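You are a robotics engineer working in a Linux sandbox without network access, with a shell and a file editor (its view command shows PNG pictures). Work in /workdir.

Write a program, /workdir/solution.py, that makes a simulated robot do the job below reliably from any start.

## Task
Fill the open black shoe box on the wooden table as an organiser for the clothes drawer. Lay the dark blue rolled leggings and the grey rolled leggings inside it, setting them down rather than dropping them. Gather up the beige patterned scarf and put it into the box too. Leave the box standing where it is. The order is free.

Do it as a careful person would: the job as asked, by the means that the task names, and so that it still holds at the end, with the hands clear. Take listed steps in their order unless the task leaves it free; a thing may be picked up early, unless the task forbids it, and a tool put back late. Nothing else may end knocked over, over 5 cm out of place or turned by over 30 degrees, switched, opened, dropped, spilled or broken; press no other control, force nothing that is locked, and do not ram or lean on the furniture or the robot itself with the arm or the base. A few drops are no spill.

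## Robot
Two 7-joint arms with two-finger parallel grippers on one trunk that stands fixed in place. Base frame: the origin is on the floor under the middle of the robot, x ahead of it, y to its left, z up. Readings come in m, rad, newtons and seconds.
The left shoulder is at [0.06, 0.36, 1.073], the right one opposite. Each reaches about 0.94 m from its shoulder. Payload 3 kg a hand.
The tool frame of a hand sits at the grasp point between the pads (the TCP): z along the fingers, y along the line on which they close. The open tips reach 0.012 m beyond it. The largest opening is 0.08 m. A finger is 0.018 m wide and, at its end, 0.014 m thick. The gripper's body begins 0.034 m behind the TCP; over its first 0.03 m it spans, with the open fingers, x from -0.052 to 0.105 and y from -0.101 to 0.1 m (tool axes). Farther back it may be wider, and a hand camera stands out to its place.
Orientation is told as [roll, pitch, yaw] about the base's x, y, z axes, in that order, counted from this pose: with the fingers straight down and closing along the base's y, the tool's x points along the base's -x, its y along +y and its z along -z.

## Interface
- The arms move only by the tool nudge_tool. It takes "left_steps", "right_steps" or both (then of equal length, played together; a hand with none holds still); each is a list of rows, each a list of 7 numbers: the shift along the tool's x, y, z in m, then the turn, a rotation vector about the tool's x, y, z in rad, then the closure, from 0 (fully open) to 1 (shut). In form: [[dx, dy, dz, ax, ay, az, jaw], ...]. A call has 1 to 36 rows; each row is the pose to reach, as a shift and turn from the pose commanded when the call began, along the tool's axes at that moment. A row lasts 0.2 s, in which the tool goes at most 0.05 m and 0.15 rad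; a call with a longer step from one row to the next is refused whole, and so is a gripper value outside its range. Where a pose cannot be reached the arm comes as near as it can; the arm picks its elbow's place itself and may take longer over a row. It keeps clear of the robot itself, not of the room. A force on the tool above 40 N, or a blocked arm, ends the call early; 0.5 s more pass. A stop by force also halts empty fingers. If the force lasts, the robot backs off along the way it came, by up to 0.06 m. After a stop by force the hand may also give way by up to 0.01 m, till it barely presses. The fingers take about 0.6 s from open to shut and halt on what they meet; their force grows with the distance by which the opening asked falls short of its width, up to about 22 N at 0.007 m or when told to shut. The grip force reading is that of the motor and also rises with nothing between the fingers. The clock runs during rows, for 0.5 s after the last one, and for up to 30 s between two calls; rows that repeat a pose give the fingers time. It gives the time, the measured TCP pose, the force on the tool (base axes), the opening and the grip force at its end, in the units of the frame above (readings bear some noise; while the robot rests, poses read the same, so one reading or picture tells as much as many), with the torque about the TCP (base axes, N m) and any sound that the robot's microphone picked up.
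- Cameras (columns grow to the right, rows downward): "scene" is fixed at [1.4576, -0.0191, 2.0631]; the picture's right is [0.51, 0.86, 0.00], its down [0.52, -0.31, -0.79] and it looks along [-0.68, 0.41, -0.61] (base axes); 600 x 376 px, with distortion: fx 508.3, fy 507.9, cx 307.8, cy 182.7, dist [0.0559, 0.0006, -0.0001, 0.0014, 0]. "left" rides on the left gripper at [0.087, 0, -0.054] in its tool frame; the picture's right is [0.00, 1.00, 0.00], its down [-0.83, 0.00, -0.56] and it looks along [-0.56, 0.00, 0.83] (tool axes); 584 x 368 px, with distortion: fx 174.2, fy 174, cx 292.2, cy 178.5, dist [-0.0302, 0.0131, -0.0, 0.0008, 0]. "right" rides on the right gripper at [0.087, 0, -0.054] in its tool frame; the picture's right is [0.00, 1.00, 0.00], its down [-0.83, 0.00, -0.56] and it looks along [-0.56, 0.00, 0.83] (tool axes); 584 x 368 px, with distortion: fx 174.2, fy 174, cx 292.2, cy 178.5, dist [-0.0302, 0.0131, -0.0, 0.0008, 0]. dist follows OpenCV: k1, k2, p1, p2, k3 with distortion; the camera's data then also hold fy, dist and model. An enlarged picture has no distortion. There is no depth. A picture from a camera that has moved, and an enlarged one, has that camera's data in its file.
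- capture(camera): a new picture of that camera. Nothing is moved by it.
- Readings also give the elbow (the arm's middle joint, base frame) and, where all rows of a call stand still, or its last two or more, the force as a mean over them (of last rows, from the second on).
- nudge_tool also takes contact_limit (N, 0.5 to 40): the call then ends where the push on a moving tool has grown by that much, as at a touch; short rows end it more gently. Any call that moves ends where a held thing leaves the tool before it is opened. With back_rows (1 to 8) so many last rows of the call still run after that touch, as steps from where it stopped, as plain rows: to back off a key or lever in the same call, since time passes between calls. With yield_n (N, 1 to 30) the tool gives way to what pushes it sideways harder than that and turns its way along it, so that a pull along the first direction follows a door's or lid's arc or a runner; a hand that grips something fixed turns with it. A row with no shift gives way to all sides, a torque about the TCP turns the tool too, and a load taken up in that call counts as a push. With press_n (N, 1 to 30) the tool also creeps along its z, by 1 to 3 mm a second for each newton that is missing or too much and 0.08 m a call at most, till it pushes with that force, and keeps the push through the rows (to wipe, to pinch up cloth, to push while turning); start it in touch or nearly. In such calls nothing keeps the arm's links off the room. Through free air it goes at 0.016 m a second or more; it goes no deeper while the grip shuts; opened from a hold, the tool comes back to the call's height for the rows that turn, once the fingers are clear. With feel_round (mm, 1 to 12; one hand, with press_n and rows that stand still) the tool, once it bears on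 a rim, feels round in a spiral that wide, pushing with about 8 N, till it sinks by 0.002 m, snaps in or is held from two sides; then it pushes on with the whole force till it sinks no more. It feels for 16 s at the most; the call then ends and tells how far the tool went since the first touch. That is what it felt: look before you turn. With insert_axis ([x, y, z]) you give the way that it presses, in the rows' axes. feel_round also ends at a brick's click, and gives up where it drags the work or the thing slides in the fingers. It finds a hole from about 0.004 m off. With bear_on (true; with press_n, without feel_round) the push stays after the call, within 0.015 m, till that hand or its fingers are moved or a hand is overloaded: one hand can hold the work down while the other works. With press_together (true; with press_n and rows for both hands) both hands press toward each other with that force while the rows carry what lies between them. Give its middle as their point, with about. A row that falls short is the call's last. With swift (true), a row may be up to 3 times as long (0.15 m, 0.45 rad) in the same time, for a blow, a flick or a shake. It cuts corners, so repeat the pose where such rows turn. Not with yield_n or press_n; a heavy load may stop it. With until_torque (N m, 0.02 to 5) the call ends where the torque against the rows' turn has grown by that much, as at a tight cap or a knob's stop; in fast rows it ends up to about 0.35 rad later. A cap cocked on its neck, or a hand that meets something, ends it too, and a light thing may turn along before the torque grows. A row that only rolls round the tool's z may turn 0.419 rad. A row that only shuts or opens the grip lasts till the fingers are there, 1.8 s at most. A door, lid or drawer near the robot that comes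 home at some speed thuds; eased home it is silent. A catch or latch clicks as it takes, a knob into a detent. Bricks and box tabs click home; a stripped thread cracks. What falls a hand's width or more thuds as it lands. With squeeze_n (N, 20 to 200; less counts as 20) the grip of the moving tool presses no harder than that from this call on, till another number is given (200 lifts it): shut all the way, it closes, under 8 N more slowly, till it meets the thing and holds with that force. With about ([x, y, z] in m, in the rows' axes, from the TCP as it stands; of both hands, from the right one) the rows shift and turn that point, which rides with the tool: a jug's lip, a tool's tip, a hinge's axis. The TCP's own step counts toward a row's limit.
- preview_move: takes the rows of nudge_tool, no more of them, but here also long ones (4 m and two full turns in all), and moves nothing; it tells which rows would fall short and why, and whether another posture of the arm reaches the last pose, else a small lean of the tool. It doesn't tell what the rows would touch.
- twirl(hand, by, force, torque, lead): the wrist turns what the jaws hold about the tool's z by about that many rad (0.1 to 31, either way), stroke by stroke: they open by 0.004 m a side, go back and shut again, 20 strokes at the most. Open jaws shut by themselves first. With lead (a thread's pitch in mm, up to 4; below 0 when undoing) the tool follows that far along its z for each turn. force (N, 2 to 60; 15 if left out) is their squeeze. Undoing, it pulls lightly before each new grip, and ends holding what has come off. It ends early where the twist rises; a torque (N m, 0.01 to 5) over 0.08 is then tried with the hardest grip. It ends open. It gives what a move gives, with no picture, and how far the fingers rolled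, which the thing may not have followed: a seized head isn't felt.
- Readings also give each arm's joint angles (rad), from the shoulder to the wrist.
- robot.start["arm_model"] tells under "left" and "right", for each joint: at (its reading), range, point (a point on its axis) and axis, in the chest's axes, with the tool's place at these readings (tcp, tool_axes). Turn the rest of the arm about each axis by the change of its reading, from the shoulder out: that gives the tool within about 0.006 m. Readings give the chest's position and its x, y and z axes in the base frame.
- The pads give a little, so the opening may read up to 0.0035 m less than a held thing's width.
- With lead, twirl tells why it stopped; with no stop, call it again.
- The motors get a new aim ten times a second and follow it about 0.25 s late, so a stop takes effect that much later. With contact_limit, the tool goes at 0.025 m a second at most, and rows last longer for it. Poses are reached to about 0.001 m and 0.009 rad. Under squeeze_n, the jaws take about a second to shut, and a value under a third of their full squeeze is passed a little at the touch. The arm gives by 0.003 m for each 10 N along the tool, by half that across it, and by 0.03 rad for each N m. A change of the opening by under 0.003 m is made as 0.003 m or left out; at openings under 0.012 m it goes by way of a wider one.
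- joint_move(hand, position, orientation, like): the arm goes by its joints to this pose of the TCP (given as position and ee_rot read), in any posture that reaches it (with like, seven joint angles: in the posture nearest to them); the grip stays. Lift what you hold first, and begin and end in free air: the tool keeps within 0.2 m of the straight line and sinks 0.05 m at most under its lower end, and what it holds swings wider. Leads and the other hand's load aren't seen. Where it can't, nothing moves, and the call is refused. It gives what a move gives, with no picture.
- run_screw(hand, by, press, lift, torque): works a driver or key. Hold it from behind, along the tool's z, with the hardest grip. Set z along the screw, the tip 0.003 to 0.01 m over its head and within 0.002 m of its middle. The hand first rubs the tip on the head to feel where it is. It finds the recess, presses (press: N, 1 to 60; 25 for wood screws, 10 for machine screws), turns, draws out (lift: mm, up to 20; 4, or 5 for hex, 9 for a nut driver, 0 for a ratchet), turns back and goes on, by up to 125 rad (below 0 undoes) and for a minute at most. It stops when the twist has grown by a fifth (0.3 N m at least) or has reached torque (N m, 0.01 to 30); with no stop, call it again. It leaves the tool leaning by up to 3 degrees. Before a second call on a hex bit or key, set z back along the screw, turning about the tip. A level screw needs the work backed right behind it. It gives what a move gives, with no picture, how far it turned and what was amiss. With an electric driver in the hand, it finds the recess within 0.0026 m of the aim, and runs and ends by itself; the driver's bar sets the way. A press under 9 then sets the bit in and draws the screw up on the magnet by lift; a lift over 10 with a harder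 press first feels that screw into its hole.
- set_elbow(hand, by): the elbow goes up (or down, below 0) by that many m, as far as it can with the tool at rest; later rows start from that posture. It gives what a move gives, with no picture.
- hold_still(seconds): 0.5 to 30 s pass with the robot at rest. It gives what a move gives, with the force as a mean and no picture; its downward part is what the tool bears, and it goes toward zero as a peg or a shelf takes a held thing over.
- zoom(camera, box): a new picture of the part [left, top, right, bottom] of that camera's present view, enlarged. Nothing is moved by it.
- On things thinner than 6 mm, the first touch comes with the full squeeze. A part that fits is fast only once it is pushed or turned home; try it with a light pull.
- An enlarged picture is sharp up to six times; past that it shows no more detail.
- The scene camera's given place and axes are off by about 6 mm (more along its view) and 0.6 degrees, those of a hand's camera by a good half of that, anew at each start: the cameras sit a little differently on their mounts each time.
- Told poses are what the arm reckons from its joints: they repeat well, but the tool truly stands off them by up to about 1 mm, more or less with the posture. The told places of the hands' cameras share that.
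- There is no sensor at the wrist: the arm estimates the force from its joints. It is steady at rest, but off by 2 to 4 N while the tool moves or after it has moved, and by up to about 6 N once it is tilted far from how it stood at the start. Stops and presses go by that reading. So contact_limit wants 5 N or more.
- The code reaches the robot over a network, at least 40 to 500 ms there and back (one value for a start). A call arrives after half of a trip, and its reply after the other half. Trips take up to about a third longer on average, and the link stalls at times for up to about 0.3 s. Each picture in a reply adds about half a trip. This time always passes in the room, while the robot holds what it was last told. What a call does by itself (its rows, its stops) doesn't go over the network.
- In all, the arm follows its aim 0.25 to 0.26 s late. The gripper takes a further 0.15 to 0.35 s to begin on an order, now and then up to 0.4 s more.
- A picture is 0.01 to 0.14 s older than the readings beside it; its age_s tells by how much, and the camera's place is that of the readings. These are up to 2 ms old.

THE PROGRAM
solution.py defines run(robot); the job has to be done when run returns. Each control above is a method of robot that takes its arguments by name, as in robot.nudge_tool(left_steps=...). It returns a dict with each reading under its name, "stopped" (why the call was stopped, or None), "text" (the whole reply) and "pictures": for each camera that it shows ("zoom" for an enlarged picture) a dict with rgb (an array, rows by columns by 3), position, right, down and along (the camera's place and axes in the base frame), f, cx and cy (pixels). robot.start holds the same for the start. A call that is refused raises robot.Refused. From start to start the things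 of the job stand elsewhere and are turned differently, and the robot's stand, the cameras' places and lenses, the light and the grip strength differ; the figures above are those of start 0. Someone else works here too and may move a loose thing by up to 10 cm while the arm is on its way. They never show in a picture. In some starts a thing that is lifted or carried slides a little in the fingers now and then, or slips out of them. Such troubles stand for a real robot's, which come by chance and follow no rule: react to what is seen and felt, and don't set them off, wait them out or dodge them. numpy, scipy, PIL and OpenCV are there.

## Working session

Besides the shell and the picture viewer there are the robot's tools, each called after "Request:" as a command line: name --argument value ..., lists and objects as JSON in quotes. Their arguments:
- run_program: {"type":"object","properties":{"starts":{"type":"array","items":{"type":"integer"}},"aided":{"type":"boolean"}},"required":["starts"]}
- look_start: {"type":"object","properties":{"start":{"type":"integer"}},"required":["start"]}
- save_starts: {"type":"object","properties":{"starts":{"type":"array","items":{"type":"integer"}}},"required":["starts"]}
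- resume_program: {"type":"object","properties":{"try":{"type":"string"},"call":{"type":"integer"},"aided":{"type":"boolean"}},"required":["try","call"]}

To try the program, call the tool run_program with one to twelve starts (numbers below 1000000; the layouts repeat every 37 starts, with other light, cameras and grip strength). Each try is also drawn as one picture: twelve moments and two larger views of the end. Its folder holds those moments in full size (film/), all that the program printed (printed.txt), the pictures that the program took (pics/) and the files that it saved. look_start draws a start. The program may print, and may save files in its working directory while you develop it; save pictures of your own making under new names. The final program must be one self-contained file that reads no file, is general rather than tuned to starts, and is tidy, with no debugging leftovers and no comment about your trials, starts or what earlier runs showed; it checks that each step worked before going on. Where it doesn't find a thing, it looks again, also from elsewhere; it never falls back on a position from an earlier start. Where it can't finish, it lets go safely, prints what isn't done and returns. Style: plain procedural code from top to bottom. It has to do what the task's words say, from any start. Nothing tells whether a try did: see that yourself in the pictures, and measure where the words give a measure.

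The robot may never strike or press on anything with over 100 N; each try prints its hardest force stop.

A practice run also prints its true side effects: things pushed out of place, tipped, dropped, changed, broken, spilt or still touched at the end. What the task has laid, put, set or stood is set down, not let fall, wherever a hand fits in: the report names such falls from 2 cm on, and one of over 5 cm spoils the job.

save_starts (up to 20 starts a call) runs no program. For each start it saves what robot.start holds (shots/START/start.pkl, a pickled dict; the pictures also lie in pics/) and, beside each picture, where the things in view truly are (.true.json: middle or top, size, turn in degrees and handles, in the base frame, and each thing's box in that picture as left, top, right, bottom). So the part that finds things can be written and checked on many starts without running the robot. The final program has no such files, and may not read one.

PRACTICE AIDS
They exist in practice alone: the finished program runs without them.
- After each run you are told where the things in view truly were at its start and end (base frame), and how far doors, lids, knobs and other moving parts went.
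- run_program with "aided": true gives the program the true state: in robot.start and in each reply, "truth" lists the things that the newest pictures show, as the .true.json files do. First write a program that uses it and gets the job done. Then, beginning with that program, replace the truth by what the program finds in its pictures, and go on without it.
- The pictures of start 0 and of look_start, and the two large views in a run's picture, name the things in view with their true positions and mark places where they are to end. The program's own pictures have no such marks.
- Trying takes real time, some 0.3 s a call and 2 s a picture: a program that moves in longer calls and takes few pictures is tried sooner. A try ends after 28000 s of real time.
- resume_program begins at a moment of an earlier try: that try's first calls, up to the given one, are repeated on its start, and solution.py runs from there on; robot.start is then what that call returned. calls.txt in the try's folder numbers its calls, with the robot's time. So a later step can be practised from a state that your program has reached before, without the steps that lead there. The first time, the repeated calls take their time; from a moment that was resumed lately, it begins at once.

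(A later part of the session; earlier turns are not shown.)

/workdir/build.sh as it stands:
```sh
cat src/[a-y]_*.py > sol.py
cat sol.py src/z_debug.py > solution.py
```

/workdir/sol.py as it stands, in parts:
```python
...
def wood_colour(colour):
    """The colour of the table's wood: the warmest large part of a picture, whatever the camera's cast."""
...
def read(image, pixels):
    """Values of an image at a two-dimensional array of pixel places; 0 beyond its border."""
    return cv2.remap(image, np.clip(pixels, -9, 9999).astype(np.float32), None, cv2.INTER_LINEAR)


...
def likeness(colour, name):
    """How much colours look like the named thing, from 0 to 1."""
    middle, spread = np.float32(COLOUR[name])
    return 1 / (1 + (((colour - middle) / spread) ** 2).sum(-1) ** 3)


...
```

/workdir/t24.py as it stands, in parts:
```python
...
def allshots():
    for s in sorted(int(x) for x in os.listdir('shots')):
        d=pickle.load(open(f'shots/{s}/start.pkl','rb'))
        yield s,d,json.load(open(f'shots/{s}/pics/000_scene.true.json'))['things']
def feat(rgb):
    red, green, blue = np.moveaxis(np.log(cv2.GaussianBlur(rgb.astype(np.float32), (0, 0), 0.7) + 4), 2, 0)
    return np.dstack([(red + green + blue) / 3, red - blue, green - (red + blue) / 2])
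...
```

View /workdir/pics/a.png

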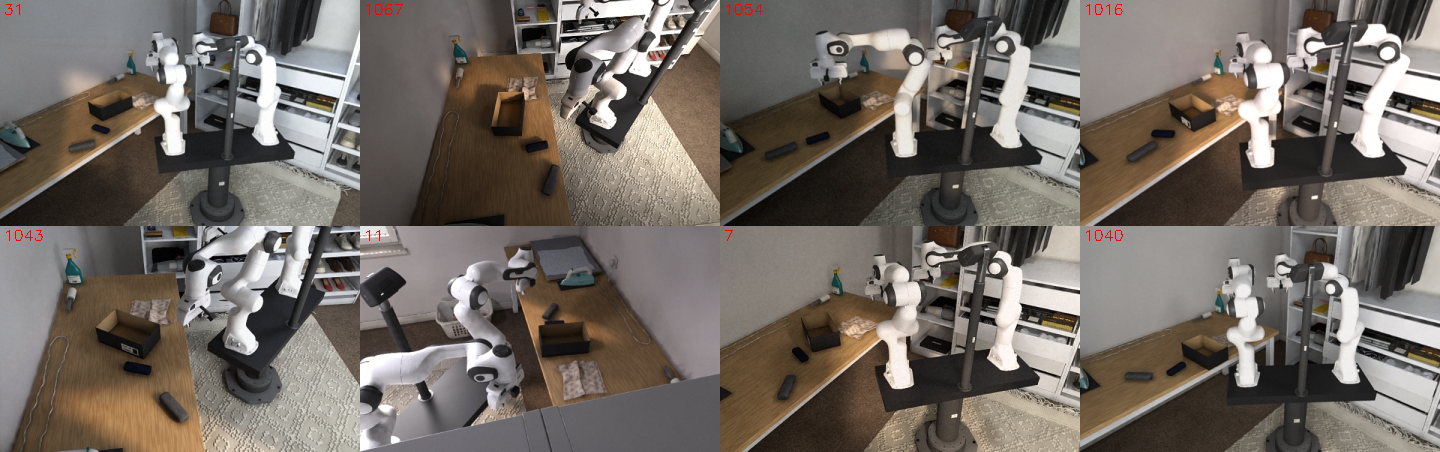

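```bash
cd /workdir; python3 - <<'EOF'
from t24 import *
np.set_printoptions(precision=2,suppress=True)
D=pickle.load(open('cols.pkl','rb')); rows=[]
for s,d,T in allshots():
    ref=wood_colour(feat(d['pictures']['left']['rgb'])); v=D['left'][s]['blue']-ref
    if np.isfinite(v[0]): rows.append((round(float(likeness(np.float32(v),'blue')),2),s,v,ref))
for r in sorted(rows,key=lambda r:r[0])[:4]: print(r)
EOF
sh build.sh; awk 'length>120' sol.py; grep -n '#' sol.py | grep -v -- '-----'; python3 - <<'EOF'
import ast,re
src=open('/workdir/sol.py').read(); t=ast.parse(src)
names=[n.name for n in t.body if isinstance(n,ast.FunctionDef)]+[x.id for n in t.body if isinstance(n,ast.Assign) for x in ast.walk(n.targets[0]) if isinstance(x,ast.Name)]
print('unused:',[n for n in names if len(re.findall(r'\b'+n+r'\b',src))<2], len(src.split('\n')))
EOF
sed -n '/the scarf$/,$p' sol.py | sed -n '/^def sight_scarf/,$p'
```

```text
(0.29, 1019, array([-1.31, -0.73, -0.19], dtype=float32), array([4.5 , 0.6 , 0.07], dtype=float32))
(0.88, 11, array([-1.04, -0.93, -0.22], dtype=float32), array([4.31, 0.57, 0.05], dtype=float32))
(0.95, 1006, array([-1.89, -0.95, -0.21], dtype=float32), array([4.12, 0.55, 0.04], dtype=float32))
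(0.96, 1067, array([-1.  , -1.  , -0.23], dtype=float32), array([3.84, 0.59, 0.07], dtype=float32))
10:# The things, in metres. Sizes are half sizes; a place is [x, y, yaw].
19:# Colours as [brightness, warmth, greenness] in log units, relative to the table's wood.
26:# The left arm. The hand's attitude is a yaw and a pitch that lifts its camera side.
42:# Grips that leave a roll's near end in the camera's view: (pitch in degrees, shift from the roll's middle).
348:    # From right above a wall the floor's seam is a second line just inside the rim: only the outer one counts.
unused: [] 1238
def sight_scarf(job, pic):
    """Points of the scarf that this picture shows, in the box and on the table, and the yaw of its main fold."""
    on_table, fold = scarf_on_table(pic, job["box"], job["table"])
    return np.vstack([on_table, scarf_in_box(pic, job["box"])]), fold


def pick_scarf(job, cloth, fold):
    """Pinch the scarf near its middle and lift it. Tells whether it hangs from the hand."""
    for _ in range(4):
        plan = plan_pinch(cloth, fold, job["box"], job["yaw"])
        if plan is None:
            return False
        rise(job, HOVER - 0.02)
        move(job, within_reach(at_height(plan[0], 1.05), plan[1], PITCH), plan[1], PITCH)
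        pic, before = look(job), cloth.mean(0)
        cloth, fold_now = sight_scarf(job, pic)
        if not len(cloth) or not box_stands(job, pic):
            return False
        if np.linalg.norm(cloth.mean(0) - before) < 0.025:
            break
        fold = fold_now
    job["origin"] = plan_pinch(cloth, fold, job["box"], job["yaw"])
    if job["origin"] is None:
        return False
    if line_up(job, *job["origin"]):
        ease_down(job, *job["origin"])
    if job["position"][2] < job["origin"][0][2] + 0.03:
        set_opening(job, 0.0)
        job["load"] = "scarf"
        if holds_scarf(job):
            move(job, within_reach(at_height(job["position"], SCARF_CARRY), job["yaw"], job["pitch"]), pace=CARRY_PACE)
            if holds_scarf(job):
                return True
    let_go(job)
    return False


def high_pose(spot):
    """A pose high over a spot, the fingers leaning outwards for a longer reach."""
    yaw, pitch = wrist_yaw(bearing(spot), spot), -np.radians(30)
    return within_reach(at_height(spot, SCARF_HIGH), yaw, pitch), yaw, pitch


def put_in_scarf(job, may_hang_long):
    """Lower the hanging scarf into the box, its wide side along the box, and let go of it low down."""
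    box = job["box"]
    above = at_height(box, SCARF_CARRY)
    yaw = min((wrist_yaw(box[2] + flip, box) for flip in (0, np.pi)),
              key=lambda each: strain(above, each, 0) + 0.05 * abs(each - job["yaw"]))
    way = [high_pose(job["position"]), high_pose(box)] if may_hang_long else []
    for pose in way + [(within_reach(above, yaw, 0.0), yaw, 0.0)]:
        if holds_scarf(job):
            move(job, *pose, CARRY_PACE)
    if holds_scarf(job) and move(job, at_height(box, HOVER), yaw, 0.0, 0.02):
        move(job, at_height(box, RIM - 0.028), yaw, 0.0, contact_limit=TOUCH)
        let_go(job)
    else:
        put_back(job)


def stow_scarf(job):
    """Gather the scarf into the box, till a picture from above shows it there with nothing over the rim."""
    for tries in range(TRIES + 1):
        wide, close = survey(job)
        if len(scarf_in_box(close, job["box"])) > 0.01 / CLOTH_STEP ** 2 and not scarf_over_rim(close, job["box"]):
            job["done"].add("scarf")
            return
        cloth, fold = sight_scarf(job, wide)
        for spot in lookouts()[::-1]:
            if len(cloth) < 0.008 / CLOTH_STEP ** 2:
                wide = look_from(job, spot, 1.25, bearing(spot) - np.pi / 2)
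                learn_table(job, wide)
                cloth, fold = sight_scarf(job, wide)
        if tries < TRIES and len(cloth) and pick_scarf(job, cloth, fold):
            put_in_scarf(job, may_hang_long=tries > 0)


# ---------------------------------------------------------------- the job

def run(robot):
    job = {"robot": robot, "jaw": 0.0, "mount": np.zeros(6), "box": None, "table": None,
           "rolls": {}, "load": None, "held": None, "done": set(), "tried": {name: [] for name in ROLLS},
           "yaw": wrist_yaw(robot.start["left_ee_rot"][2], robot.start["left_position"])}
    note(job, robot.start)
    for step in (calibrate, lay_rolls, stow_scarf):
        try:
            step(job)
        except (LookupError, robot.Refused) as trouble:
            print("Stopped:", trouble)
            put_back(job)
    for key, thing in (("blue", "dark blue leggings"), ("grey", "grey leggings"), ("scarf", "scarf")):
        if key in job["done"]:
            continue
        if key in job["rolls"] and in_box(job["box"], job["rolls"][key]):
            print(f"Not done: the {thing} fell into the box and could not be laid anew.")
        else:
            print(f"Not done: the {thing} could not be put into the box.")
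```

```bash
cd /workdir; cat build.sh; sh build.sh; cp sol.py solution.py; wc -l solution.py; cmp sol.py solution.py && echo same; python -c "import ast;ast.parse(open('solution.py').read())"; ls
```

```text
cat src/[a-y]_*.py > sol.py
cat sol.py src/z_debug.py > solution.py
1237 solution.py
same
base.py
build.sh
cols.pkl
dbg.py
e1.py
e2.py
e3.py
e4.py
e5.py
e6.py
ed.py
fin.py
fin2.py
lg.sh
lib.py
mktest.py
mont.py
mounts.pkl
mounts6.pkl
pics
qs.py
runs
rv.py
shots
slides.py
slides2.py
sol.py
solution.py
src
start0
summ.py
t1.py
t10.py
t11.py
t12.py
t13.py
t14.py
t15.py
t16.py
t17.py
t18.py
t19.py
t2.py
t20.py
t21.py
t22.py
t23.py
t24.py
t25.py
t26.py
t27.py
t28.py
t3.py
t4.py
t5.py
t6.py
t7.py
t8.py
t9.py
```

```bash
cd /workdir; sed -n 1,420p sol.py
```

```text
"""Put two rolled leggings and a scarf into an open shoe box, with the left arm."""
import itertools

import cv2
import numpy as np
from scipy.ndimage import gaussian_filter1d, maximum_filter
from scipy.optimize import least_squares
from scipy.spatial.transform import Rotation

# The things, in metres. Sizes are half sizes; a place is [x, y, yaw].
TABLE = 0.800
BOX = np.array([0.1555, 0.0955])
WALL = 0.002
BOX_FLOOR = TABLE + 0.004
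RIM = TABLE + 0.116
CLOTH_STEP = 0.003
ROLLS = {"grey": np.array([0.088, 0.0295, 0.020]), "blue": np.array([0.072, 0.0285, 0.0195])}

# Colours as [brightness, warmth, greenness] in log units, relative to the table's wood.
COLOUR = {"wood": ([-0.2, 0.08, 0.0], [1.4, 0.24, 0.07]),
          "blue": ([-1.6, -1.15, -0.24], [1.3, 0.4, 0.12]),
          "grey": ([-0.65, -0.59, -0.07], [1.0, 0.19, 0.08]),
          "scarf": ([0.3, -0.36, -0.075], [1.25, 0.18, 0.055])}
BOX_SHADE = np.float32([-0.5, 0.08, 0.0])

# The left arm. The hand's attitude is a yaw and a pitch that lifts its camera side.
SHOULDER = np.array([0.06, 0.36, 1.073])
FINGERS_DOWN = np.diag([-1.0, 1.0, -1.0])
CAMERA = np.array([0.087, 0.0, -0.054])
PITCH = np.radians(20)
WRIST_MIDDLE = np.radians(-45)
OPENING = 0.08
GRIP_HEIGHT = TABLE + 0.018
HOVER = RIM + 0.05
SLOT = 0.042
CARRY_PACE = 0.03
SCARF_CARRY, SCARF_HIGH = 1.17, 1.31
TOUCH, PRESS = 7, 14
TRIES = 6
UP = np.array([0.0, 0.0, 1.0])

# Grips that leave a roll's near end in the camera's view: (pitch in degrees, shift from the roll's middle).
GRIPS = {"grey": [(20, 0.0), (15, 0.0), (10, 0.0), (3, 0.0)],
         "blue": [(20, 0.0), (20, -0.015), (20, 0.015), (10, 0.007), (3, 0.007)]}


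# ---------------------------------------------------------------- geometry

def turn(yaw, pitch=0.0):
    return Rotation.from_euler("ZY", [yaw, pitch]).as_matrix()


def tool_axes(yaw, pitch):
    return turn(yaw, pitch) @ FINGERS_DOWN


def wrap(angle, period=2 * np.pi):
    return (angle + period / 2) % period - period / 2


def heading(yaw):
    return np.array([np.cos(yaw), np.sin(yaw)])


def bearing(point):
    return np.arctan2(point[1] - SHOULDER[1], point[0] - SHOULDER[0])


def at_height(xy, z):
    xy = np.asarray(xy, float)[..., :2]
    return np.concatenate([xy, np.full(xy.shape[:-1] + (1,), z)], -1)


def from_place(place, local):
    return place[:2] + np.asarray(local)[..., :2] @ turn(place[2])[:2, :2].T


def to_place(place, points):
    return (np.asarray(points)[..., :2] - place[:2]) @ turn(place[2])[:2, :2]


def corners(place, half):
    return from_place(place, np.array([[1, 1], [-1, 1], [-1, -1], [1, -1]]) * half[:2])


def outside(place, half, points):
    """Distance of points from a rectangle, seen from above; negative inside it."""
    gap = np.abs(to_place(place, points)) - half[:2]
    return np.linalg.norm(np.maximum(gap, 0), axis=-1) + np.minimum(gap.max(-1), 0)


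def slab(near, far, count):
    """Points through a block whose faces across z are given as (x0, x1, y0, y1, z)."""
    layers = []
    for x0, x1, y0, y1, z in np.linspace(near, far, count[2]):
        layers += itertools.product(np.linspace(x0, x1, count[0]), np.linspace(y0, y1, count[1]), [z])
    return np.array(layers)


def finger_points(width):
    """The two fingers in the tool frame, at this opening."""
    y = width / 2
    finger = np.vstack([slab((-0.009, 0.009, y, y + 0.014, 0.012), (-0.01, 0.01, y, y + 0.015, -0.006), (3, 2, 3)),
                        slab((-0.01, 0.01, y + 0.006, y + 0.022, -0.016),
                             (-0.011, 0.011, y + 0.006, y + 0.027, -0.034), (3, 3, 3))])
    return finger, finger * [1, -1, 1]


def roll_surface(half):
    """Points on a flattened roll with rounded ends that lies along x."""
    angle = np.linspace(0, 2 * np.pi, 40, endpoint=False)
    ring = np.stack([np.cos(angle), np.sin(angle)], 1)
    ring = np.sign(ring) * np.abs(ring) ** 0.85
    return np.vstack([np.insert(ring * (half[1:] - thinner), 0, end * (half[0] - shorter), axis=1)
                      for end in (-1, 1) for shorter, thinner in ((0.0, 0.007), (0.003, 0.003), (0.010, 0.001))])


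def hand_points(width):
    """The gripper with its camera and wrist, in the tool frame."""
    return np.vstack([*finger_points(width),
                      slab((-0.019, 0.019, -0.101, 0.101, -0.034), (-0.03, 0.032, -0.101, 0.101, -0.105), (3, 23, 6)),
                      slab((0.085, 0.098, -0.014, 0.014, -0.051), (0.07, 0.111, -0.014, 0.014, -0.07), (2, 3, 3)),
                      slab((0.07, 0.111, -0.014, 0.014, -0.07), (0.03, 0.088, -0.014, 0.014, -0.092), (3, 3, 3)),
                      slab((-0.052, -0.03, -0.014, 0.014, -0.046), (-0.052, -0.03, -0.014, 0.014, -0.083), (2, 3, 4)),
                      slab((-0.044, 0.044, -0.03, 0.03, -0.11), (-0.044, 0.044, -0.03, 0.03, -0.16), (2, 5, 5)),
                      slab((-0.025, 0.025, -0.088, 0.044, -0.11), (-0.025, 0.025, -0.088, 0.044, -0.16), (3, 9, 3))])


def clearance(points, sideways, top):
    """The least distance of points from an upright obstacle, given how far each is beside it."""
    above = points[:, 2] - top
    return np.where((sideways > 0) & (above > 0), np.hypot(sideways, above), np.maximum(sideways, above)).min()


def room_to_box(box, points, within):
    beside = -outside(box, BOX - 2 * WALL, points) if within else outside(box, BOX, points)
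    return clearance(points, beside, RIM)


def room_to_rolls(rolls, points):
    """rolls maps names to places. Their shoulders are round, so a slightly smaller block stands for each."""
    return min([clearance(points, outside(place, ROLLS[name] - 0.004, points), TABLE + 0.036)
                for name, place in rolls.items()], default=1.0)


def stretch(position, yaw, pitch):
    """The distance that upper arm and forearm have to span for this pose."""
    fingers = tool_axes(yaw, pitch)[:, 2]
    wrist = position - 0.207 * fingers - SHOULDER
    along = wrist @ fingers
    return np.hypot(along, np.linalg.norm(wrist - along * fingers) - 0.088)


def within_reach(position, yaw, pitch, span=0.685):
    """The position, drawn towards the shoulder as far as the arm needs to reach it with ease."""
    while stretch(position, yaw, pitch) > span + 0.0005:
        position = position - (stretch(position, yaw, pitch) - span) * at_height(heading(bearing(position)), 0)
    return position


def wrist_yaw(yaw, position):
    """The same yaw, counted so that it lies nearest to the middle of the last joint's range."""
    middle = bearing(position) + WRIST_MIDDLE
    return middle + wrap(yaw - middle)


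def strain(position, yaw, pitch):
    """0 for a comfortable pose, 1 at the limit of the arm's reach or of its last joint."""
    span = stretch(position, yaw, pitch)
    twist = abs(wrap(yaw - bearing(position) - WRIST_MIDDLE) - 0.9 * pitch * np.sin(yaw - bearing(position)))
    return max(0, (span - 0.62) / 0.085, (0.3 - span) / 0.08, (twist - 1.9) / 0.85)


# ---------------------------------------------------------------- pictures

def wood_colour(colour):
    """The colour of the table's wood: the warmest large part of a picture, whatever the camera's cast."""
    lit = colour[colour[..., 0] >= min(3.2, np.median(colour[..., 0]))][::7]
    wood = np.array([0.0, np.percentile(lit[:, 1], 92), -np.inf])
    for _ in range(3):
        wood = np.median(lit[(np.abs(lit[:, 1] - wood[1]) < 0.27) & (lit[:, 2] > wood[2] - 0.05)], axis=0)
    return wood


def prepare(raw, mount=np.zeros(6)):
    """A picture with its colour features and its camera's pose."""
    red, green, blue = np.moveaxis(np.log(cv2.GaussianBlur(raw["rgb"].astype(np.float32), (0, 0), 0.7) + 4), 2, 0)
    colour = np.dstack([(red + green + blue) / 3, red - blue, green - (red + blue) / 2])
    pic = {"raw": raw, "colour": colour - wood_colour(colour), "open": np.ones(red.shape, np.float32)}
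    aim(pic, mount)
    return pic


def hide(pic, points, border):
    """Mark the part of a picture that a convex thing in front of the camera covers."""
    outline = cv2.convexHull(np.clip(project(pic, points), -9999, 9999).astype(np.int32))
    cv2.fillConvexPoly(pic["open"], outline, 0)
    cv2.polylines(pic["open"], [outline], True, 0, int(pic["raw"]["f"] * border))


def hide_hand(pic, position, axes, width):
    body = slab((-0.05, 0.02, -0.1, 0.1, -0.034), (-0.05, 0.026, -0.1, 0.1, -0.07), (2, 9, 2))
    for part in (*finger_points(width), body):
        hide(pic, position + part @ axes.T, 0.1)


def aim(pic, mount):
    """Set the camera's pose, corrected by how it really sits on its mount (shift, turn)."""
    raw = pic["raw"]
    axes = np.stack([raw["right"], raw["down"], raw["along"]], 1)
    pic["position"] = raw["position"] + axes @ mount[:3]
    pic["axes"] = axes @ Rotation.from_rotvec(mount[3:]).as_matrix()


def project(pic, points):
    raw = pic["raw"]
    local = (points - pic["position"]) @ pic["axes"]
    x, y = np.moveaxis(local[..., :2] / np.maximum(local[..., 2:], 0.005), -1, 0)
    k1, k2, p1, p2, k3 = raw.get("dist", np.zeros(5))
    r = np.minimum(x * x + y * y, 5.0)
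    gain = 1 + r * (k1 + r * (k2 + r * k3))
    return np.stack([raw["cx"] + raw["f"] * (x * gain + 2 * p1 * x * y + p2 * (r + 2 * x * x)),
                     raw["cy"] + raw.get("fy", raw["f"]) * (y * gain + 2 * p2 * x * y + p1 * (r + 2 * y * y))], -1)


def read(image, pixels):
    """Values of an image at a two-dimensional array of pixel places; 0 beyond its border."""
    return cv2.remap(image, np.clip(pixels, -9, 9999).astype(np.float32), None, cv2.INTER_LINEAR)


def plan_view(pic, centre, radius, step, z, yaw=0.0):
    """The level plane at height z as seen from above: its points, their colours, and which are in view."""
    ticks = np.arange(-round(radius / step), round(radius / step) + 1) * step
    points = from_place(np.array([centre[0], centre[1], yaw]), np.dstack(np.meshgrid(ticks, ticks)))
    pixels = project(pic, at_height(points, z))
    return points, read(pic["colour"], pixels), read(pic["open"], pixels) > 0.99


def likeness(colour, name):
    """How much colours look like the named thing, from 0 to 1."""
    middle, spread = np.float32(COLOUR[name])
    return 1 / (1 + (((colour - middle) / spread) ** 2).sum(-1) ** 3)


def mean_over(image, size):
    return cv2.blur(image.astype(np.float32), tuple(int(s) // 2 * 2 + 1 for s in size), borderType=cv2.BORDER_CONSTANT)


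def best_places(maps, count):
    """The best separate peaks of (score, points, yaw) maps, as (score, place)."""
    peaks = []
    for score, points, yaw in maps:
        where = np.argwhere((score == maximum_filter(score, 9)) & (score > 0.5 * score.max()) & (score > 0))
        peaks += [(float(score[r, c]), np.append(points[r, c], yaw)) for r, c in where]
    kept = []
    for score, place in sorted(peaks, key=lambda peak: -peak[0]):
        if all(np.linalg.norm(place[:2] - other[:2]) > 0.04 or abs(wrap(place[2] - other[2], np.pi)) > 0.5
               for _, other in kept):
            kept.append((score, place))
        if len(kept) == count:
            break
    return kept


def profiles(pic, image, pixels, normals, reach):
    """The image along each normal, to reach pixels either way and five more; NaN where that is out of view."""
    steps = np.arange(-int(reach) - 5, int(reach) + 5.1, 0.5)
    line = pixels[:, None] + steps[:, None] * normals[:, None]
    across = normals[:, None, ::-1] * [1, -1]
    profile = np.mean([read(image, line + side * across) for side in range(-6, 7, 2)], axis=0)
    profile[read(pic["open"], line[:, 6:-6]).min(1) < 0.99] = np.nan
    return gaussian_filter1d(profile, 1.0, axis=1, mode="nearest")


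def strongest(strength, pixels, normals):
    """The pixel at which each profile's strength peaks, near ones preferred, and that strength."""
    steps = (np.arange(strength.shape[1]) - strength.shape[1] // 2) / 2
    best = np.nan_to_num(strength * (1 - 0.3 * (steps / steps[-1]) ** 2)).argmax(1)
    return pixels + steps[best, None] * normals, strength[np.arange(len(best)), best]


def robust_fit(misses, start, expected, slack):
    """The values that make misses(values) small, strays aside, and lie within about slack of the expected ones."""
    def costs(values, power):
        miss = misses(values)
        return np.concatenate([miss / (1 + (miss / 0.7) ** 2) ** power, (values - expected) / slack])

    for power in (0.25, 0.4):
        start = least_squares(costs, start, x_scale=slack, args=(power,), ftol=1e-4).x
    return start


# ---------------------------------------------------------------- finding the box

def box_candidates(pic, centre, radius, yaws, step):
    """Places where all four walls show an edge at the rim and a dark foot, round a deep brown inside."""
    long, short = np.round((BOX - WALL / 2) / step).astype(int)
    maps = []
    for yaw in yaws:
        points, colour, seen = plan_view(pic, centre, radius + 0.17, step, RIM, yaw)
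        _, low, low_seen = plan_view(pic, centre, radius + 0.17, step, TABLE + 0.012, yaw)
        shade = mean_over(low[..., 0], (0.07 / step, 0.07 / step)) - low[..., 0]
        foot = np.where(low_seen, np.clip(shade / 0.25, -1, 1), 0.2)
        sides = []
        for axis, offset, length in ((0, short, 2 * long), (1, long, 2 * short)):
            order = (1, -1)[axis]
            bright, warm = (mean_over(colour[..., k], (9, 1)[::order]) for k in (0, 1))
            before, after = np.roll(bright, 1, axis), np.roll(bright, -1, axis)
            edge = np.minimum(np.maximum(np.abs(after - before), 2 * (np.minimum(before, after) - bright)) / 0.2, 1)
            band = mean_over(warm, (1, 3)[::order])
            for sign in (-1, 1):
                warmer = np.clip((np.roll(band, 2 * sign, axis) - np.roll(band, -2 * sign, axis)) / 0.06, -1, 1)
                fits = mean_over(np.where(seen, edge + warmer / 2, 0.3) + foot, (length, 1)[::order]) / 2.5
                fits = maximum_filter(fits, (1 + 2 * int(0.003 / step + 0.01), 1)[::order])
                sides.append(np.roll(fits, -sign * offset, axis))
        brown = mean_over((colour[..., 1] > 0) & seen, (2 * long, 2 * short))
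        score = np.prod(np.maximum(sides, 0) + 0.15, axis=0) ** 0.25 * np.minimum(brown + 0.5, 1)
        maps.append((score * (np.linalg.norm(points - centre[:2], axis=-1) <= radius), points, yaw))
    return best_places(maps, 3)


def rim_samples():
    """Points along the rim in the box's frame, their inward directions and side numbers."""
    inner = corners(np.zeros(3), BOX - WALL / 2)
    points, inward, side = [], [], []
    for k in range(4):
        start, end = inner[k], inner[(k + 1) % 4]
        along = (end - start) / np.linalg.norm(end - start)
        for share in np.linspace(0.06, 0.94, 24):
            points.append(start + share * (end - start))
            inward.append([-along[1], along[0]])
            side.append(k)
    return np.array(points), np.array(inward), np.array(side)


def rim_edges(pic, place, reach):
    """The rim as found within reach of where it would be: a dark line, or where the black wall turns brown."""
    local, inward, side = rim_samples()
    pixels, ahead, within = (project(pic, at_height(from_place(place, local + 0.001 * d), RIM))
                             for d in (0, inward[:, ::-1] * [1, -1], inward))
    normals = (ahead - pixels)[:, ::-1] * [1, -1]
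    normals *= (np.sign(((within - pixels) * normals).sum(1)) / np.linalg.norm(normals, axis=1))[:, None]
    scale = pic["raw"]["f"] / np.linalg.norm(pic["position"] - at_height(place, RIM))
    bright, warm = (profiles(pic, pic["colour"][..., k], pixels, normals, max(2, reach * scale)) for k in (0, 1))
    red = bright + warm / 2
    line = red[:, 5:-15] + red[:, 15:-5] - 2 * red[:, 10:-10]
    step = warm[:, 13:-7] - warm[:, 7:-13]
    # From right above a wall the floor's seam is a second line just inside the rim: only the outer one counts.
    eye_inside = ((to_place(place, pic["position"]) - local) * inward).sum(1)[:, None]
    lines_so_far = np.cumsum(line > np.maximum(0.4 * line.max(1, keepdims=True), 0.12), axis=1) > 0
    line *= (eye_inside > 0.06) | (np.cumsum(lines_so_far, axis=1) <= 5)
    wall_shows = eye_inside < -0.012
    found, strength = strongest(np.where(wall_shows, step, line), pixels, normals)
    found -= wall_shows * normals * scale * WALL / 2
    good = np.nan_to_num(strength) > 0.08
    return {"local": local[good], "found": found[good], "normals": normals[good], "side": side[good],
            "scale": scale, "visible": np.isfinite(strength).sum()}


def rim_misses(pic, place, edges, rise=0.0):
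    """How far, in mm, the rim drawn at a place lies from the found edges."""
    pixels = project(pic, at_height(from_place(place, edges["local"]), RIM + rise))
    return ((pixels - edges["found"]) * edges["normals"]).sum(1) / edges["scale"] * 1000


def fit_box(pic, place):
    """Refine the box's place on its rim. Gives the place and the share of the visible rim that agrees."""
    expected = values = np.append(place, 0.0)
    for reach in (0.008, 0.005, 0.003):
        edges = rim_edges(pic, values[:3], reach + abs(values[3]) / 2)
        if len(edges["side"]) < 15:
            return place, 0.0
        values = robust_fit(lambda v: rim_misses(pic, v[:3], edges, v[3]), values, expected,
                            np.array([0.03, 0.03, 0.2, 0.005]))
    close = np.abs(rim_misses(pic, values[:3], edges, values[3])) < max(1.2, 600 / edges["scale"])
    sides_seen = (np.bincount(edges["side"][close], minlength=4) >= 5).sum()
    return values[:3], close.sum() / edges["visible"] if sides_seen >= 3 else 0.0


def fit_mount(pics, places):
    """How the hand camera sits on its mount, from views of the rim at different yaws and heights.

    Gives the mount's shift and turn, the box's place and the worst view's median miss in mm."""
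    places = [np.append(place[:2], places[0][2] + wrap(place[2] - places[0][2], np.pi)) for place in places]
    expected = values = np.concatenate([np.mean(places, axis=0), np.zeros(6)])
    slack = np.array([0.03, 0.03, 0.2, 0.0015, 0.0015, 0.0025, 0.003, 0.003, 0.003])

    def misses(v):
        for pic in pics:
            aim(pic, v[3:])
        return [rim_misses(pic, v[:3], found) for pic, found in zip(pics, edges)]

    for reach in (0.005, 0.003):
        edges = [rim_edges(pic, place, reach) for pic, place in zip(pics, places)]
        values = robust_fit(lambda v: np.concatenate(misses(v)), values, expected, slack)
        places = [values[:3]] * len(pics)
        worst = max(np.median(np.abs(miss)) if len(miss) > 20 else np.inf for miss in misses(values))
    return values[3:], values[:3], worst


# ---------------------------------------------------------------- finding the rolls and the scarf

def in_sight(pic, box, points, z, inside):
    """Which points of a level plane show in this picture, inside the box or outside it."""
    eye = pic["position"]
    rim = eye[:2] + (corners(box, BOX + (-0.004 if inside else 0.006)) - eye[:2]) * (eye[2] - z) / (eye[2] - RIM)
    if inside:
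        return within_hull(rim, points) & (outside(box, BOX, points) < 0)
    return ~within_hull(np.vstack([rim, corners(box, BOX)]), points)


def within_hull(outline, points, margin=0.0):
    hull = cv2.convexHull(np.float32(outline))[:, 0]
    edges = np.roll(hull, -1, axis=0) - hull
    inside = np.ones(points.shape[:-1], bool)
    for corner, edge in zip(hull, edges):
        inside &= (points[..., :2] - corner) @ [-edge[1], edge[0]] >= margin * np.linalg.norm(edge)
    return inside
```

Request:
run_program --starts '[1019,1067,1016,1043,1040,236,237,238,239,240,241,242]'

```text
start 1019: the program ran to its end; ended at 147 s after 81 calls; force stops 0; side effects: none; picture: runs/022_start1019/film.png
truly, at the start (base frame, m): rolled leggings middle [0.426, 0.966, 0.82], turned 10.0 degrees; shoe box middle [0.372, 0.713, 0.858], turned 148.0 degrees; rolled leggings middle [0.128, 0.872, 0.82], turned -33.0 degrees; patterned scarf middle [0.664, 0.553, 0.807], its own corners (two of the hem, then the upper outer ends) [[0.684, 0.734, 0.801], [0.482, 0.545, 0.819], [0.652, 0.357, 0.806], [0.84, 0.537, 0.803]], the middle of its top edge [0.731, 0.446, 0.811], 34% lying open
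truly, at the end (base frame, m): rolled leggings middle [0.411, 0.694, 0.824], turned 57.0 degrees; shoe box middle [0.372, 0.713, 0.858], turned 148.0 degrees; rolled leggings middle [0.337, 0.735, 0.824], turned -122.0 degrees; patterned scarf middle [0.377, 0.705, 0.856], its own corners (two of the hem, then the upper outer ends) [[0.297, 0.788, 0.812], [0.278, 0.708, 0.827], [0.461, 0.6, 0.805], [0.477, 0.684, 0.805]], the middle of its top edge [0.44, 0.616, 0.85], 14% lying open

start 1067: the program ran to its end; ended at 160 s after 87 calls; force stops 0; side effects: none; picture: runs/022_start1067/film.png
truly, at the start (base frame, m): rolled leggings middle [0.222, 0.894, 0.82], turned -128.0 degrees; shoe box middle [0.532, 0.825, 0.858], turned 128.0 degrees; rolled leggings middle [0.022, 1.006, 0.82], turned 106.0 degrees; patterned scarf middle [0.664, 0.552, 0.807], its own corners (two of the hem, then the upper outer ends) [[0.684, 0.734, 0.801], [0.482, 0.545, 0.819], [0.652, 0.357, 0.806], [0.84, 0.537, 0.803]], the middle of its top edge [0.731, 0.446, 0.811], 34% lying open
truly, at the end (base frame, m): rolled leggings middle [0.559, 0.792, 0.824], turned -143.0 degrees; shoe box middle [0.533, 0.825, 0.858], turned 128.0 degrees; rolled leggings middle [0.506, 0.858, 0.824], turned 37.0 degrees; patterned scarf middle [0.536, 0.824, 0.857], its own corners (two of the hem, then the upper outer ends) [[0.505, 0.935, 0.805], [0.446, 0.853, 0.83], [0.588, 0.69, 0.805], [0.621, 0.797, 0.818]], the middle of its top edge [0.593, 0.732, 0.846], 16% lying open

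start 1016: the program ran to its end; ended at 165 s after 85 calls; force stops 0; side effects: none; picture: runs/022_start1016/film.png
truly, at the start (base frame, m): rolled leggings middle [0.231, 0.988, 0.82], turned -103.0 degrees; shoe box middle [0.426, 0.817, 0.858], turned -142.0 degrees; rolled leggings middle [0.069, 1.072, 0.82], turned -40.0 degrees; patterned scarf middle [0.594, 0.552, 0.807], its own corners (two of the hem, then the upper outer ends) [[0.613, 0.734, 0.801], [0.412, 0.545, 0.819], [0.581, 0.357, 0.806], [0.77, 0.537, 0.803]], the middle of its top edge [0.66, 0.446, 0.811], 34% lying open
truly, at the end (base frame, m): rolled leggings middle [0.456, 0.846, 0.824], turned 127.0 degrees; shoe box middle [0.426, 0.817, 0.858], turned -142.0 degrees; rolled leggings middle [0.394, 0.79, 0.824], turned -53.0 degrees; patterned scarf middle [0.427, 0.822, 0.857], its own corners (two of the hem, then the upper outer ends) [[0.327, 0.775, 0.805], [0.413, 0.729, 0.838], [0.566, 0.87, 0.807], [0.45, 0.904, 0.832]], the middle of its top edge [0.513, 0.896, 0.85], 16% lying open

start 1043: the program ran to its end; ended at 180 s after 95 calls; force stops 0; side effects: none; picture: runs/022_start1043/film.png
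truly, at the start (base frame, m): rolled leggings middle [0.303, 0.952, 0.82], turned -155.0 degrees; shoe box middle [0.505, 0.815, 0.858], turned -168.0 degrees; rolled leggings middle [-0.003, 1.014, 0.82], turned 168.0 degrees; patterned scarf middle [0.593, 0.553, 0.807], its own corners (two of the hem, then the upper outer ends) [[0.613, 0.734, 0.801], [0.412, 0.545, 0.819], [0.581, 0.357, 0.806], [0.77, 0.537, 0.803]], the middle of its top edge [0.66, 0.446, 0.811], 34% lying open
truly, at the end (base frame, m): rolled leggings middle [0.548, 0.826, 0.824], turned 101.0 degrees; shoe box middle [0.506, 0.816, 0.858], turned -168.0 degrees; rolled leggings middle [0.466, 0.806, 0.824], turned 103.0 degrees; patterned scarf middle [0.512, 0.816, 0.853], its own corners (two of the hem, then the upper outer ends) [[0.392, 0.797, 0.805], [0.455, 0.743, 0.836], [0.649, 0.77, 0.805], [0.573, 0.887, 0.825]], the middle of its top edge [0.623, 0.818, 0.854], 15% lying open

start 1040: the program ran to its end; ended at 162 s after 96 calls; force stops 0; side effects: none; picture: runs/022_start1040/film.png
truly, at the start (base frame, m): rolled leggings middle [0.043, 0.855, 0.82], turned -33.0 degrees; shoe box middle [0.209, 0.676, 0.858], turned 46.0 degrees; rolled leggings middle [-0.029, 1.085, 0.82], turned 83.0 degrees; patterned scarf middle [0.452, 0.553, 0.807], its own corners (two of the hem, then the upper outer ends) [[0.472, 0.734, 0.801], [0.27, 0.545, 0.819], [0.44, 0.357, 0.806], [0.628, 0.537, 0.803]], the middle of its top edge [0.519, 0.446, 0.811], 34% lying open
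truly, at the end (base frame, m): rolled leggings middle [0.186, 0.643, 0.824], turned -44.0 degrees; shoe box middle [0.209, 0.677, 0.858], turned 46.0 degrees; rolled leggings middle [0.242, 0.706, 0.824], turned 136.0 degrees; patterned scarf middle [0.207, 0.682, 0.859], its own corners (two of the hem, then the upper outer ends) [[0.121, 0.601, 0.805], [0.205, 0.586, 0.834], [0.321, 0.751, 0.808], [0.218, 0.775, 0.833]], the middle of its top edge [0.277, 0.773, 0.862], 15% lying open

start 236: the program ran to its end; ended at 180 s after 107 calls; force stops 0; side effects: none; picture: runs/022_start236/film.png
truly, at the start (base frame, m): rolled leggings middle [0.345, 1.038, 0.82], turned -127.0 degrees; shoe box middle [0.473, 0.827, 0.858], turned 44.0 degrees; rolled leggings middle [0.034, 1.087, 0.82], turned 33.0 degrees; patterned scarf middle [0.664, 0.553, 0.807], its own corners (two of the hem, then the upper outer ends) [[0.684, 0.734, 0.801], [0.482, 0.545, 0.819], [0.652, 0.357, 0.806], [0.84, 0.537, 0.803]], the middle of its top edge [0.731, 0.446, 0.811], 34% lying open
truly, at the end (base frame, m): rolled leggings middle [0.503, 0.855, 0.824], turned 134.0 degrees; shoe box middle [0.473, 0.827, 0.858], turned 44.0 degrees; rolled leggings middle [0.443, 0.798, 0.824], turned -46.0 degrees; patterned scarf middle [0.472, 0.832, 0.858], its own corners (two of the hem, then the upper outer ends) [[0.384, 0.748, 0.805], [0.468, 0.733, 0.836], [0.6, 0.891, 0.805], [0.481, 0.919, 0.832]], the middle of its top edge [0.55, 0.915, 0.853], 15% lying open

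start 237: the program ran to its end; ended at 161 s after 94 calls; force stops 0; side effects: none; picture: runs/022_start237/film.png
truly, at the start (base frame, m): rolled leggings middle [0.186, 0.893, 0.82], turned -100.0 degrees; shoe box middle [0.283, 0.707, 0.858], turned -135.0 degrees; rolled leggings middle [0.027, 1.042, 0.82], turned -77.0 degrees; patterned scarf middle [0.487, 0.517, 0.807], its own corners (two of the hem, then the upper outer ends) [[0.507, 0.699, 0.801], [0.306, 0.509, 0.819], [0.475, 0.321, 0.806], [0.664, 0.501, 0.803]], the middle of its top edge [0.554, 0.41, 0.811], 34% lying open
truly, at the end (base frame, m): rolled leggings middle [0.257, 0.675, 0.824], turned -46.0 degrees; shoe box middle [0.283, 0.707, 0.858], turned -135.0 degrees; rolled leggings middle [0.312, 0.736, 0.824], turned -45.0 degrees; patterned scarf middle [0.28, 0.713, 0.858], its own corners (two of the hem, then the upper outer ends) [[0.192, 0.636, 0.805], [0.282, 0.616, 0.837], [0.399, 0.764, 0.805], [0.29, 0.801, 0.831]], the middle of its top edge [0.349, 0.807, 0.864], 15% lying open
truly, parts that move: iron heat dial turns from 0 (shut) to 270 (open) degrees: 0 at the start, 0 to 0 on the way, 0 at the end

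start 238: the program ran to its end; ended at 178 s after 92 calls; force stops 0; side effects: none; picture: runs/022_start238/film.png
truly, at the start (base frame, m): rolled leggings middle [0.127, 0.993, 0.82], turned -37.0 degrees; shoe box middle [0.505, 0.779, 0.858], turned 19.0 degrees; rolled leggings middle [0.028, 1.089, 0.82], turned 33.0 degrees; patterned scarf middle [0.664, 0.553, 0.807], its own corners (two of the hem, then the upper outer ends) [[0.684, 0.734, 0.801], [0.482, 0.545, 0.819], [0.652, 0.357, 0.806], [0.84, 0.537, 0.803]], the middle of its top edge [0.731, 0.446, 0.811], 34% lying open
truly, at the end (base frame, m): rolled leggings middle [0.542, 0.803, 0.824], turned 108.0 degrees; shoe box middle [0.505, 0.779, 0.858], turned 19.0 degrees; rolled leggings middle [0.467, 0.765, 0.824], turned -71.0 degrees; patterned scarf middle [0.511, 0.786, 0.86], its own corners (two of the hem, then the upper outer ends) [[0.406, 0.811, 0.812], [0.454, 0.707, 0.836], [0.642, 0.799, 0.808], [0.561, 0.866, 0.826]], the middle of its top edge [0.618, 0.829, 0.862], 14% lying open

start 239: the program ran to its end; ended at 162 s after 97 calls; force stops 0; side effects: none; picture: runs/022_start239/film.png
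truly, at the start (base frame, m): rolled leggings middle [0.231, 0.988, 0.82], turned -103.0 degrees; shoe box middle [0.426, 0.817, 0.858], turned -142.0 degrees; rolled leggings middle [0.069, 1.072, 0.82], turned -40.0 degrees; patterned scarf middle [0.594, 0.552, 0.807], its own corners (two of the hem, then the upper outer ends) [[0.613, 0.734, 0.801], [0.412, 0.545, 0.819], [0.581, 0.357, 0.806], [0.77, 0.537, 0.803]], the middle of its top edge [0.66, 0.446, 0.811], 34% lying open
truly, at the end (base frame, m): rolled leggings middle [0.46, 0.842, 0.824], turned 127.0 degrees; shoe box middle [0.426, 0.817, 0.858], turned -142.0 degrees; rolled leggings middle [0.395, 0.793, 0.824], turned -52.0 degrees; patterned scarf middle [0.428, 0.819, 0.858], its own corners (two of the hem, then the upper outer ends) [[0.332, 0.747, 0.805], [0.41, 0.729, 0.836], [0.564, 0.863, 0.806], [0.454, 0.908, 0.829]], the middle of its top edge [0.515, 0.886, 0.848], 15% lying open

start 240: the program ran to its end; ended at 153 s after 85 calls; force stops 0; side effects: none; picture: runs/022_start240/film.png
truly, at the start (base frame, m): rolled leggings middle [0.081, 0.931, 0.82], turned -65.0 degrees; shoe box middle [0.504, 0.83, 0.858], turned 38.0 degrees; rolled leggings middle [-0.016, 1.127, 0.82], turned 121.0 degrees; patterned scarf middle [0.593, 0.553, 0.807], its own corners (two of the hem, then the upper outer ends) [[0.613, 0.734, 0.801], [0.412, 0.545, 0.819], [0.581, 0.357, 0.806], [0.77, 0.537, 0.803]], the middle of its top edge [0.66, 0.446, 0.811], 34% lying open
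truly, at the end (base frame, m): rolled leggings middle [0.542, 0.853, 0.824], turned -53.0 degrees; shoe box middle [0.504, 0.83, 0.858], turned 38.0 degrees; rolled leggings middle [0.472, 0.805, 0.824], turned 128.0 degrees; patterned scarf middle [0.506, 0.832, 0.854], its own corners (two of the hem, then the upper outer ends) [[0.408, 0.765, 0.805], [0.482, 0.741, 0.833], [0.653, 0.87, 0.805], [0.531, 0.925, 0.821]], the middle of its top edge [0.594, 0.897, 0.84], 14% lying open

start 241: the program ran to its end; ended at 200 s after 90 calls; force stops 0; side effects: none; picture: runs/022_start241/film.png
truly, at the start (base frame, m): rolled leggings middle [0.117, 0.907, 0.82], turned -114.0 degrees; shoe box middle [0.366, 1.029, 0.858], turned -18.0 degrees; rolled leggings middle [0.017, 1.123, 0.82], turned 39.0 degrees; patterned scarf middle [0.523, 0.623, 0.807], its own corners (two of the hem, then the upper outer ends) [[0.543, 0.805, 0.801], [0.341, 0.615, 0.819], [0.51, 0.428, 0.806], [0.699, 0.607, 0.803]], the middle of its top edge [0.589, 0.516, 0.811], 34% lying open
truly, at the end (base frame, m): rolled leggings middle [0.407, 1.017, 0.824], turned 72.0 degrees; shoe box middle [0.366, 1.029, 0.858], turned -18.0 degrees; rolled leggings middle [0.328, 1.041, 0.824], turned 72.0 degrees; patterned scarf middle [0.375, 1.031, 0.859], its own corners (two of the hem, then the upper outer ends) [[0.283, 1.094, 0.805], [0.281, 0.999, 0.828], [0.469, 0.947, 0.805], [0.457, 1.061, 0.828]], the middle of its top edge [0.487, 0.998, 0.859], 14% lying open
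truly, parts that move: iron heat dial turns from 0 (shut) to 270 (open) degrees: 0 at the start, 0 to 0 on the way, 0 at the end

start 242: the program ran to its end; ended at 197 s after 107 calls; force stops 0; side effects: none; picture: runs/022_start242/film.png
truly, at the start (base frame, m): rolled leggings middle [0.426, 0.966, 0.82], turned 10.0 degrees; shoe box middle [0.372, 0.713, 0.858], turned 148.0 degrees; rolled leggings middle [0.128, 0.872, 0.82], turned -33.0 degrees; patterned scarf middle [0.664, 0.553, 0.807], its own corners (two of the hem, then the upper outer ends) [[0.684, 0.734, 0.801], [0.482, 0.545, 0.819], [0.652, 0.357, 0.806], [0.84, 0.537, 0.803]], the middle of its top edge [0.731, 0.446, 0.811], 34% lying open
truly, at the end (base frame, m): rolled leggings middle [0.406, 0.686, 0.824], turned 58.0 degrees; shoe box middle [0.372, 0.713, 0.858], turned 148.0 degrees; rolled leggings middle [0.337, 0.734, 0.824], turned -122.0 degrees; patterned scarf middle [0.405, 0.716, 0.855], its own corners (two of the hem, then the upper outer ends) [[0.328, 0.796, 0.835], [0.291, 0.731, 0.834], [0.465, 0.641, 0.815], [0.414, 0.76, 0.84]], the middle of its top edge [0.494, 0.654, 0.812], 16% lying open
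```

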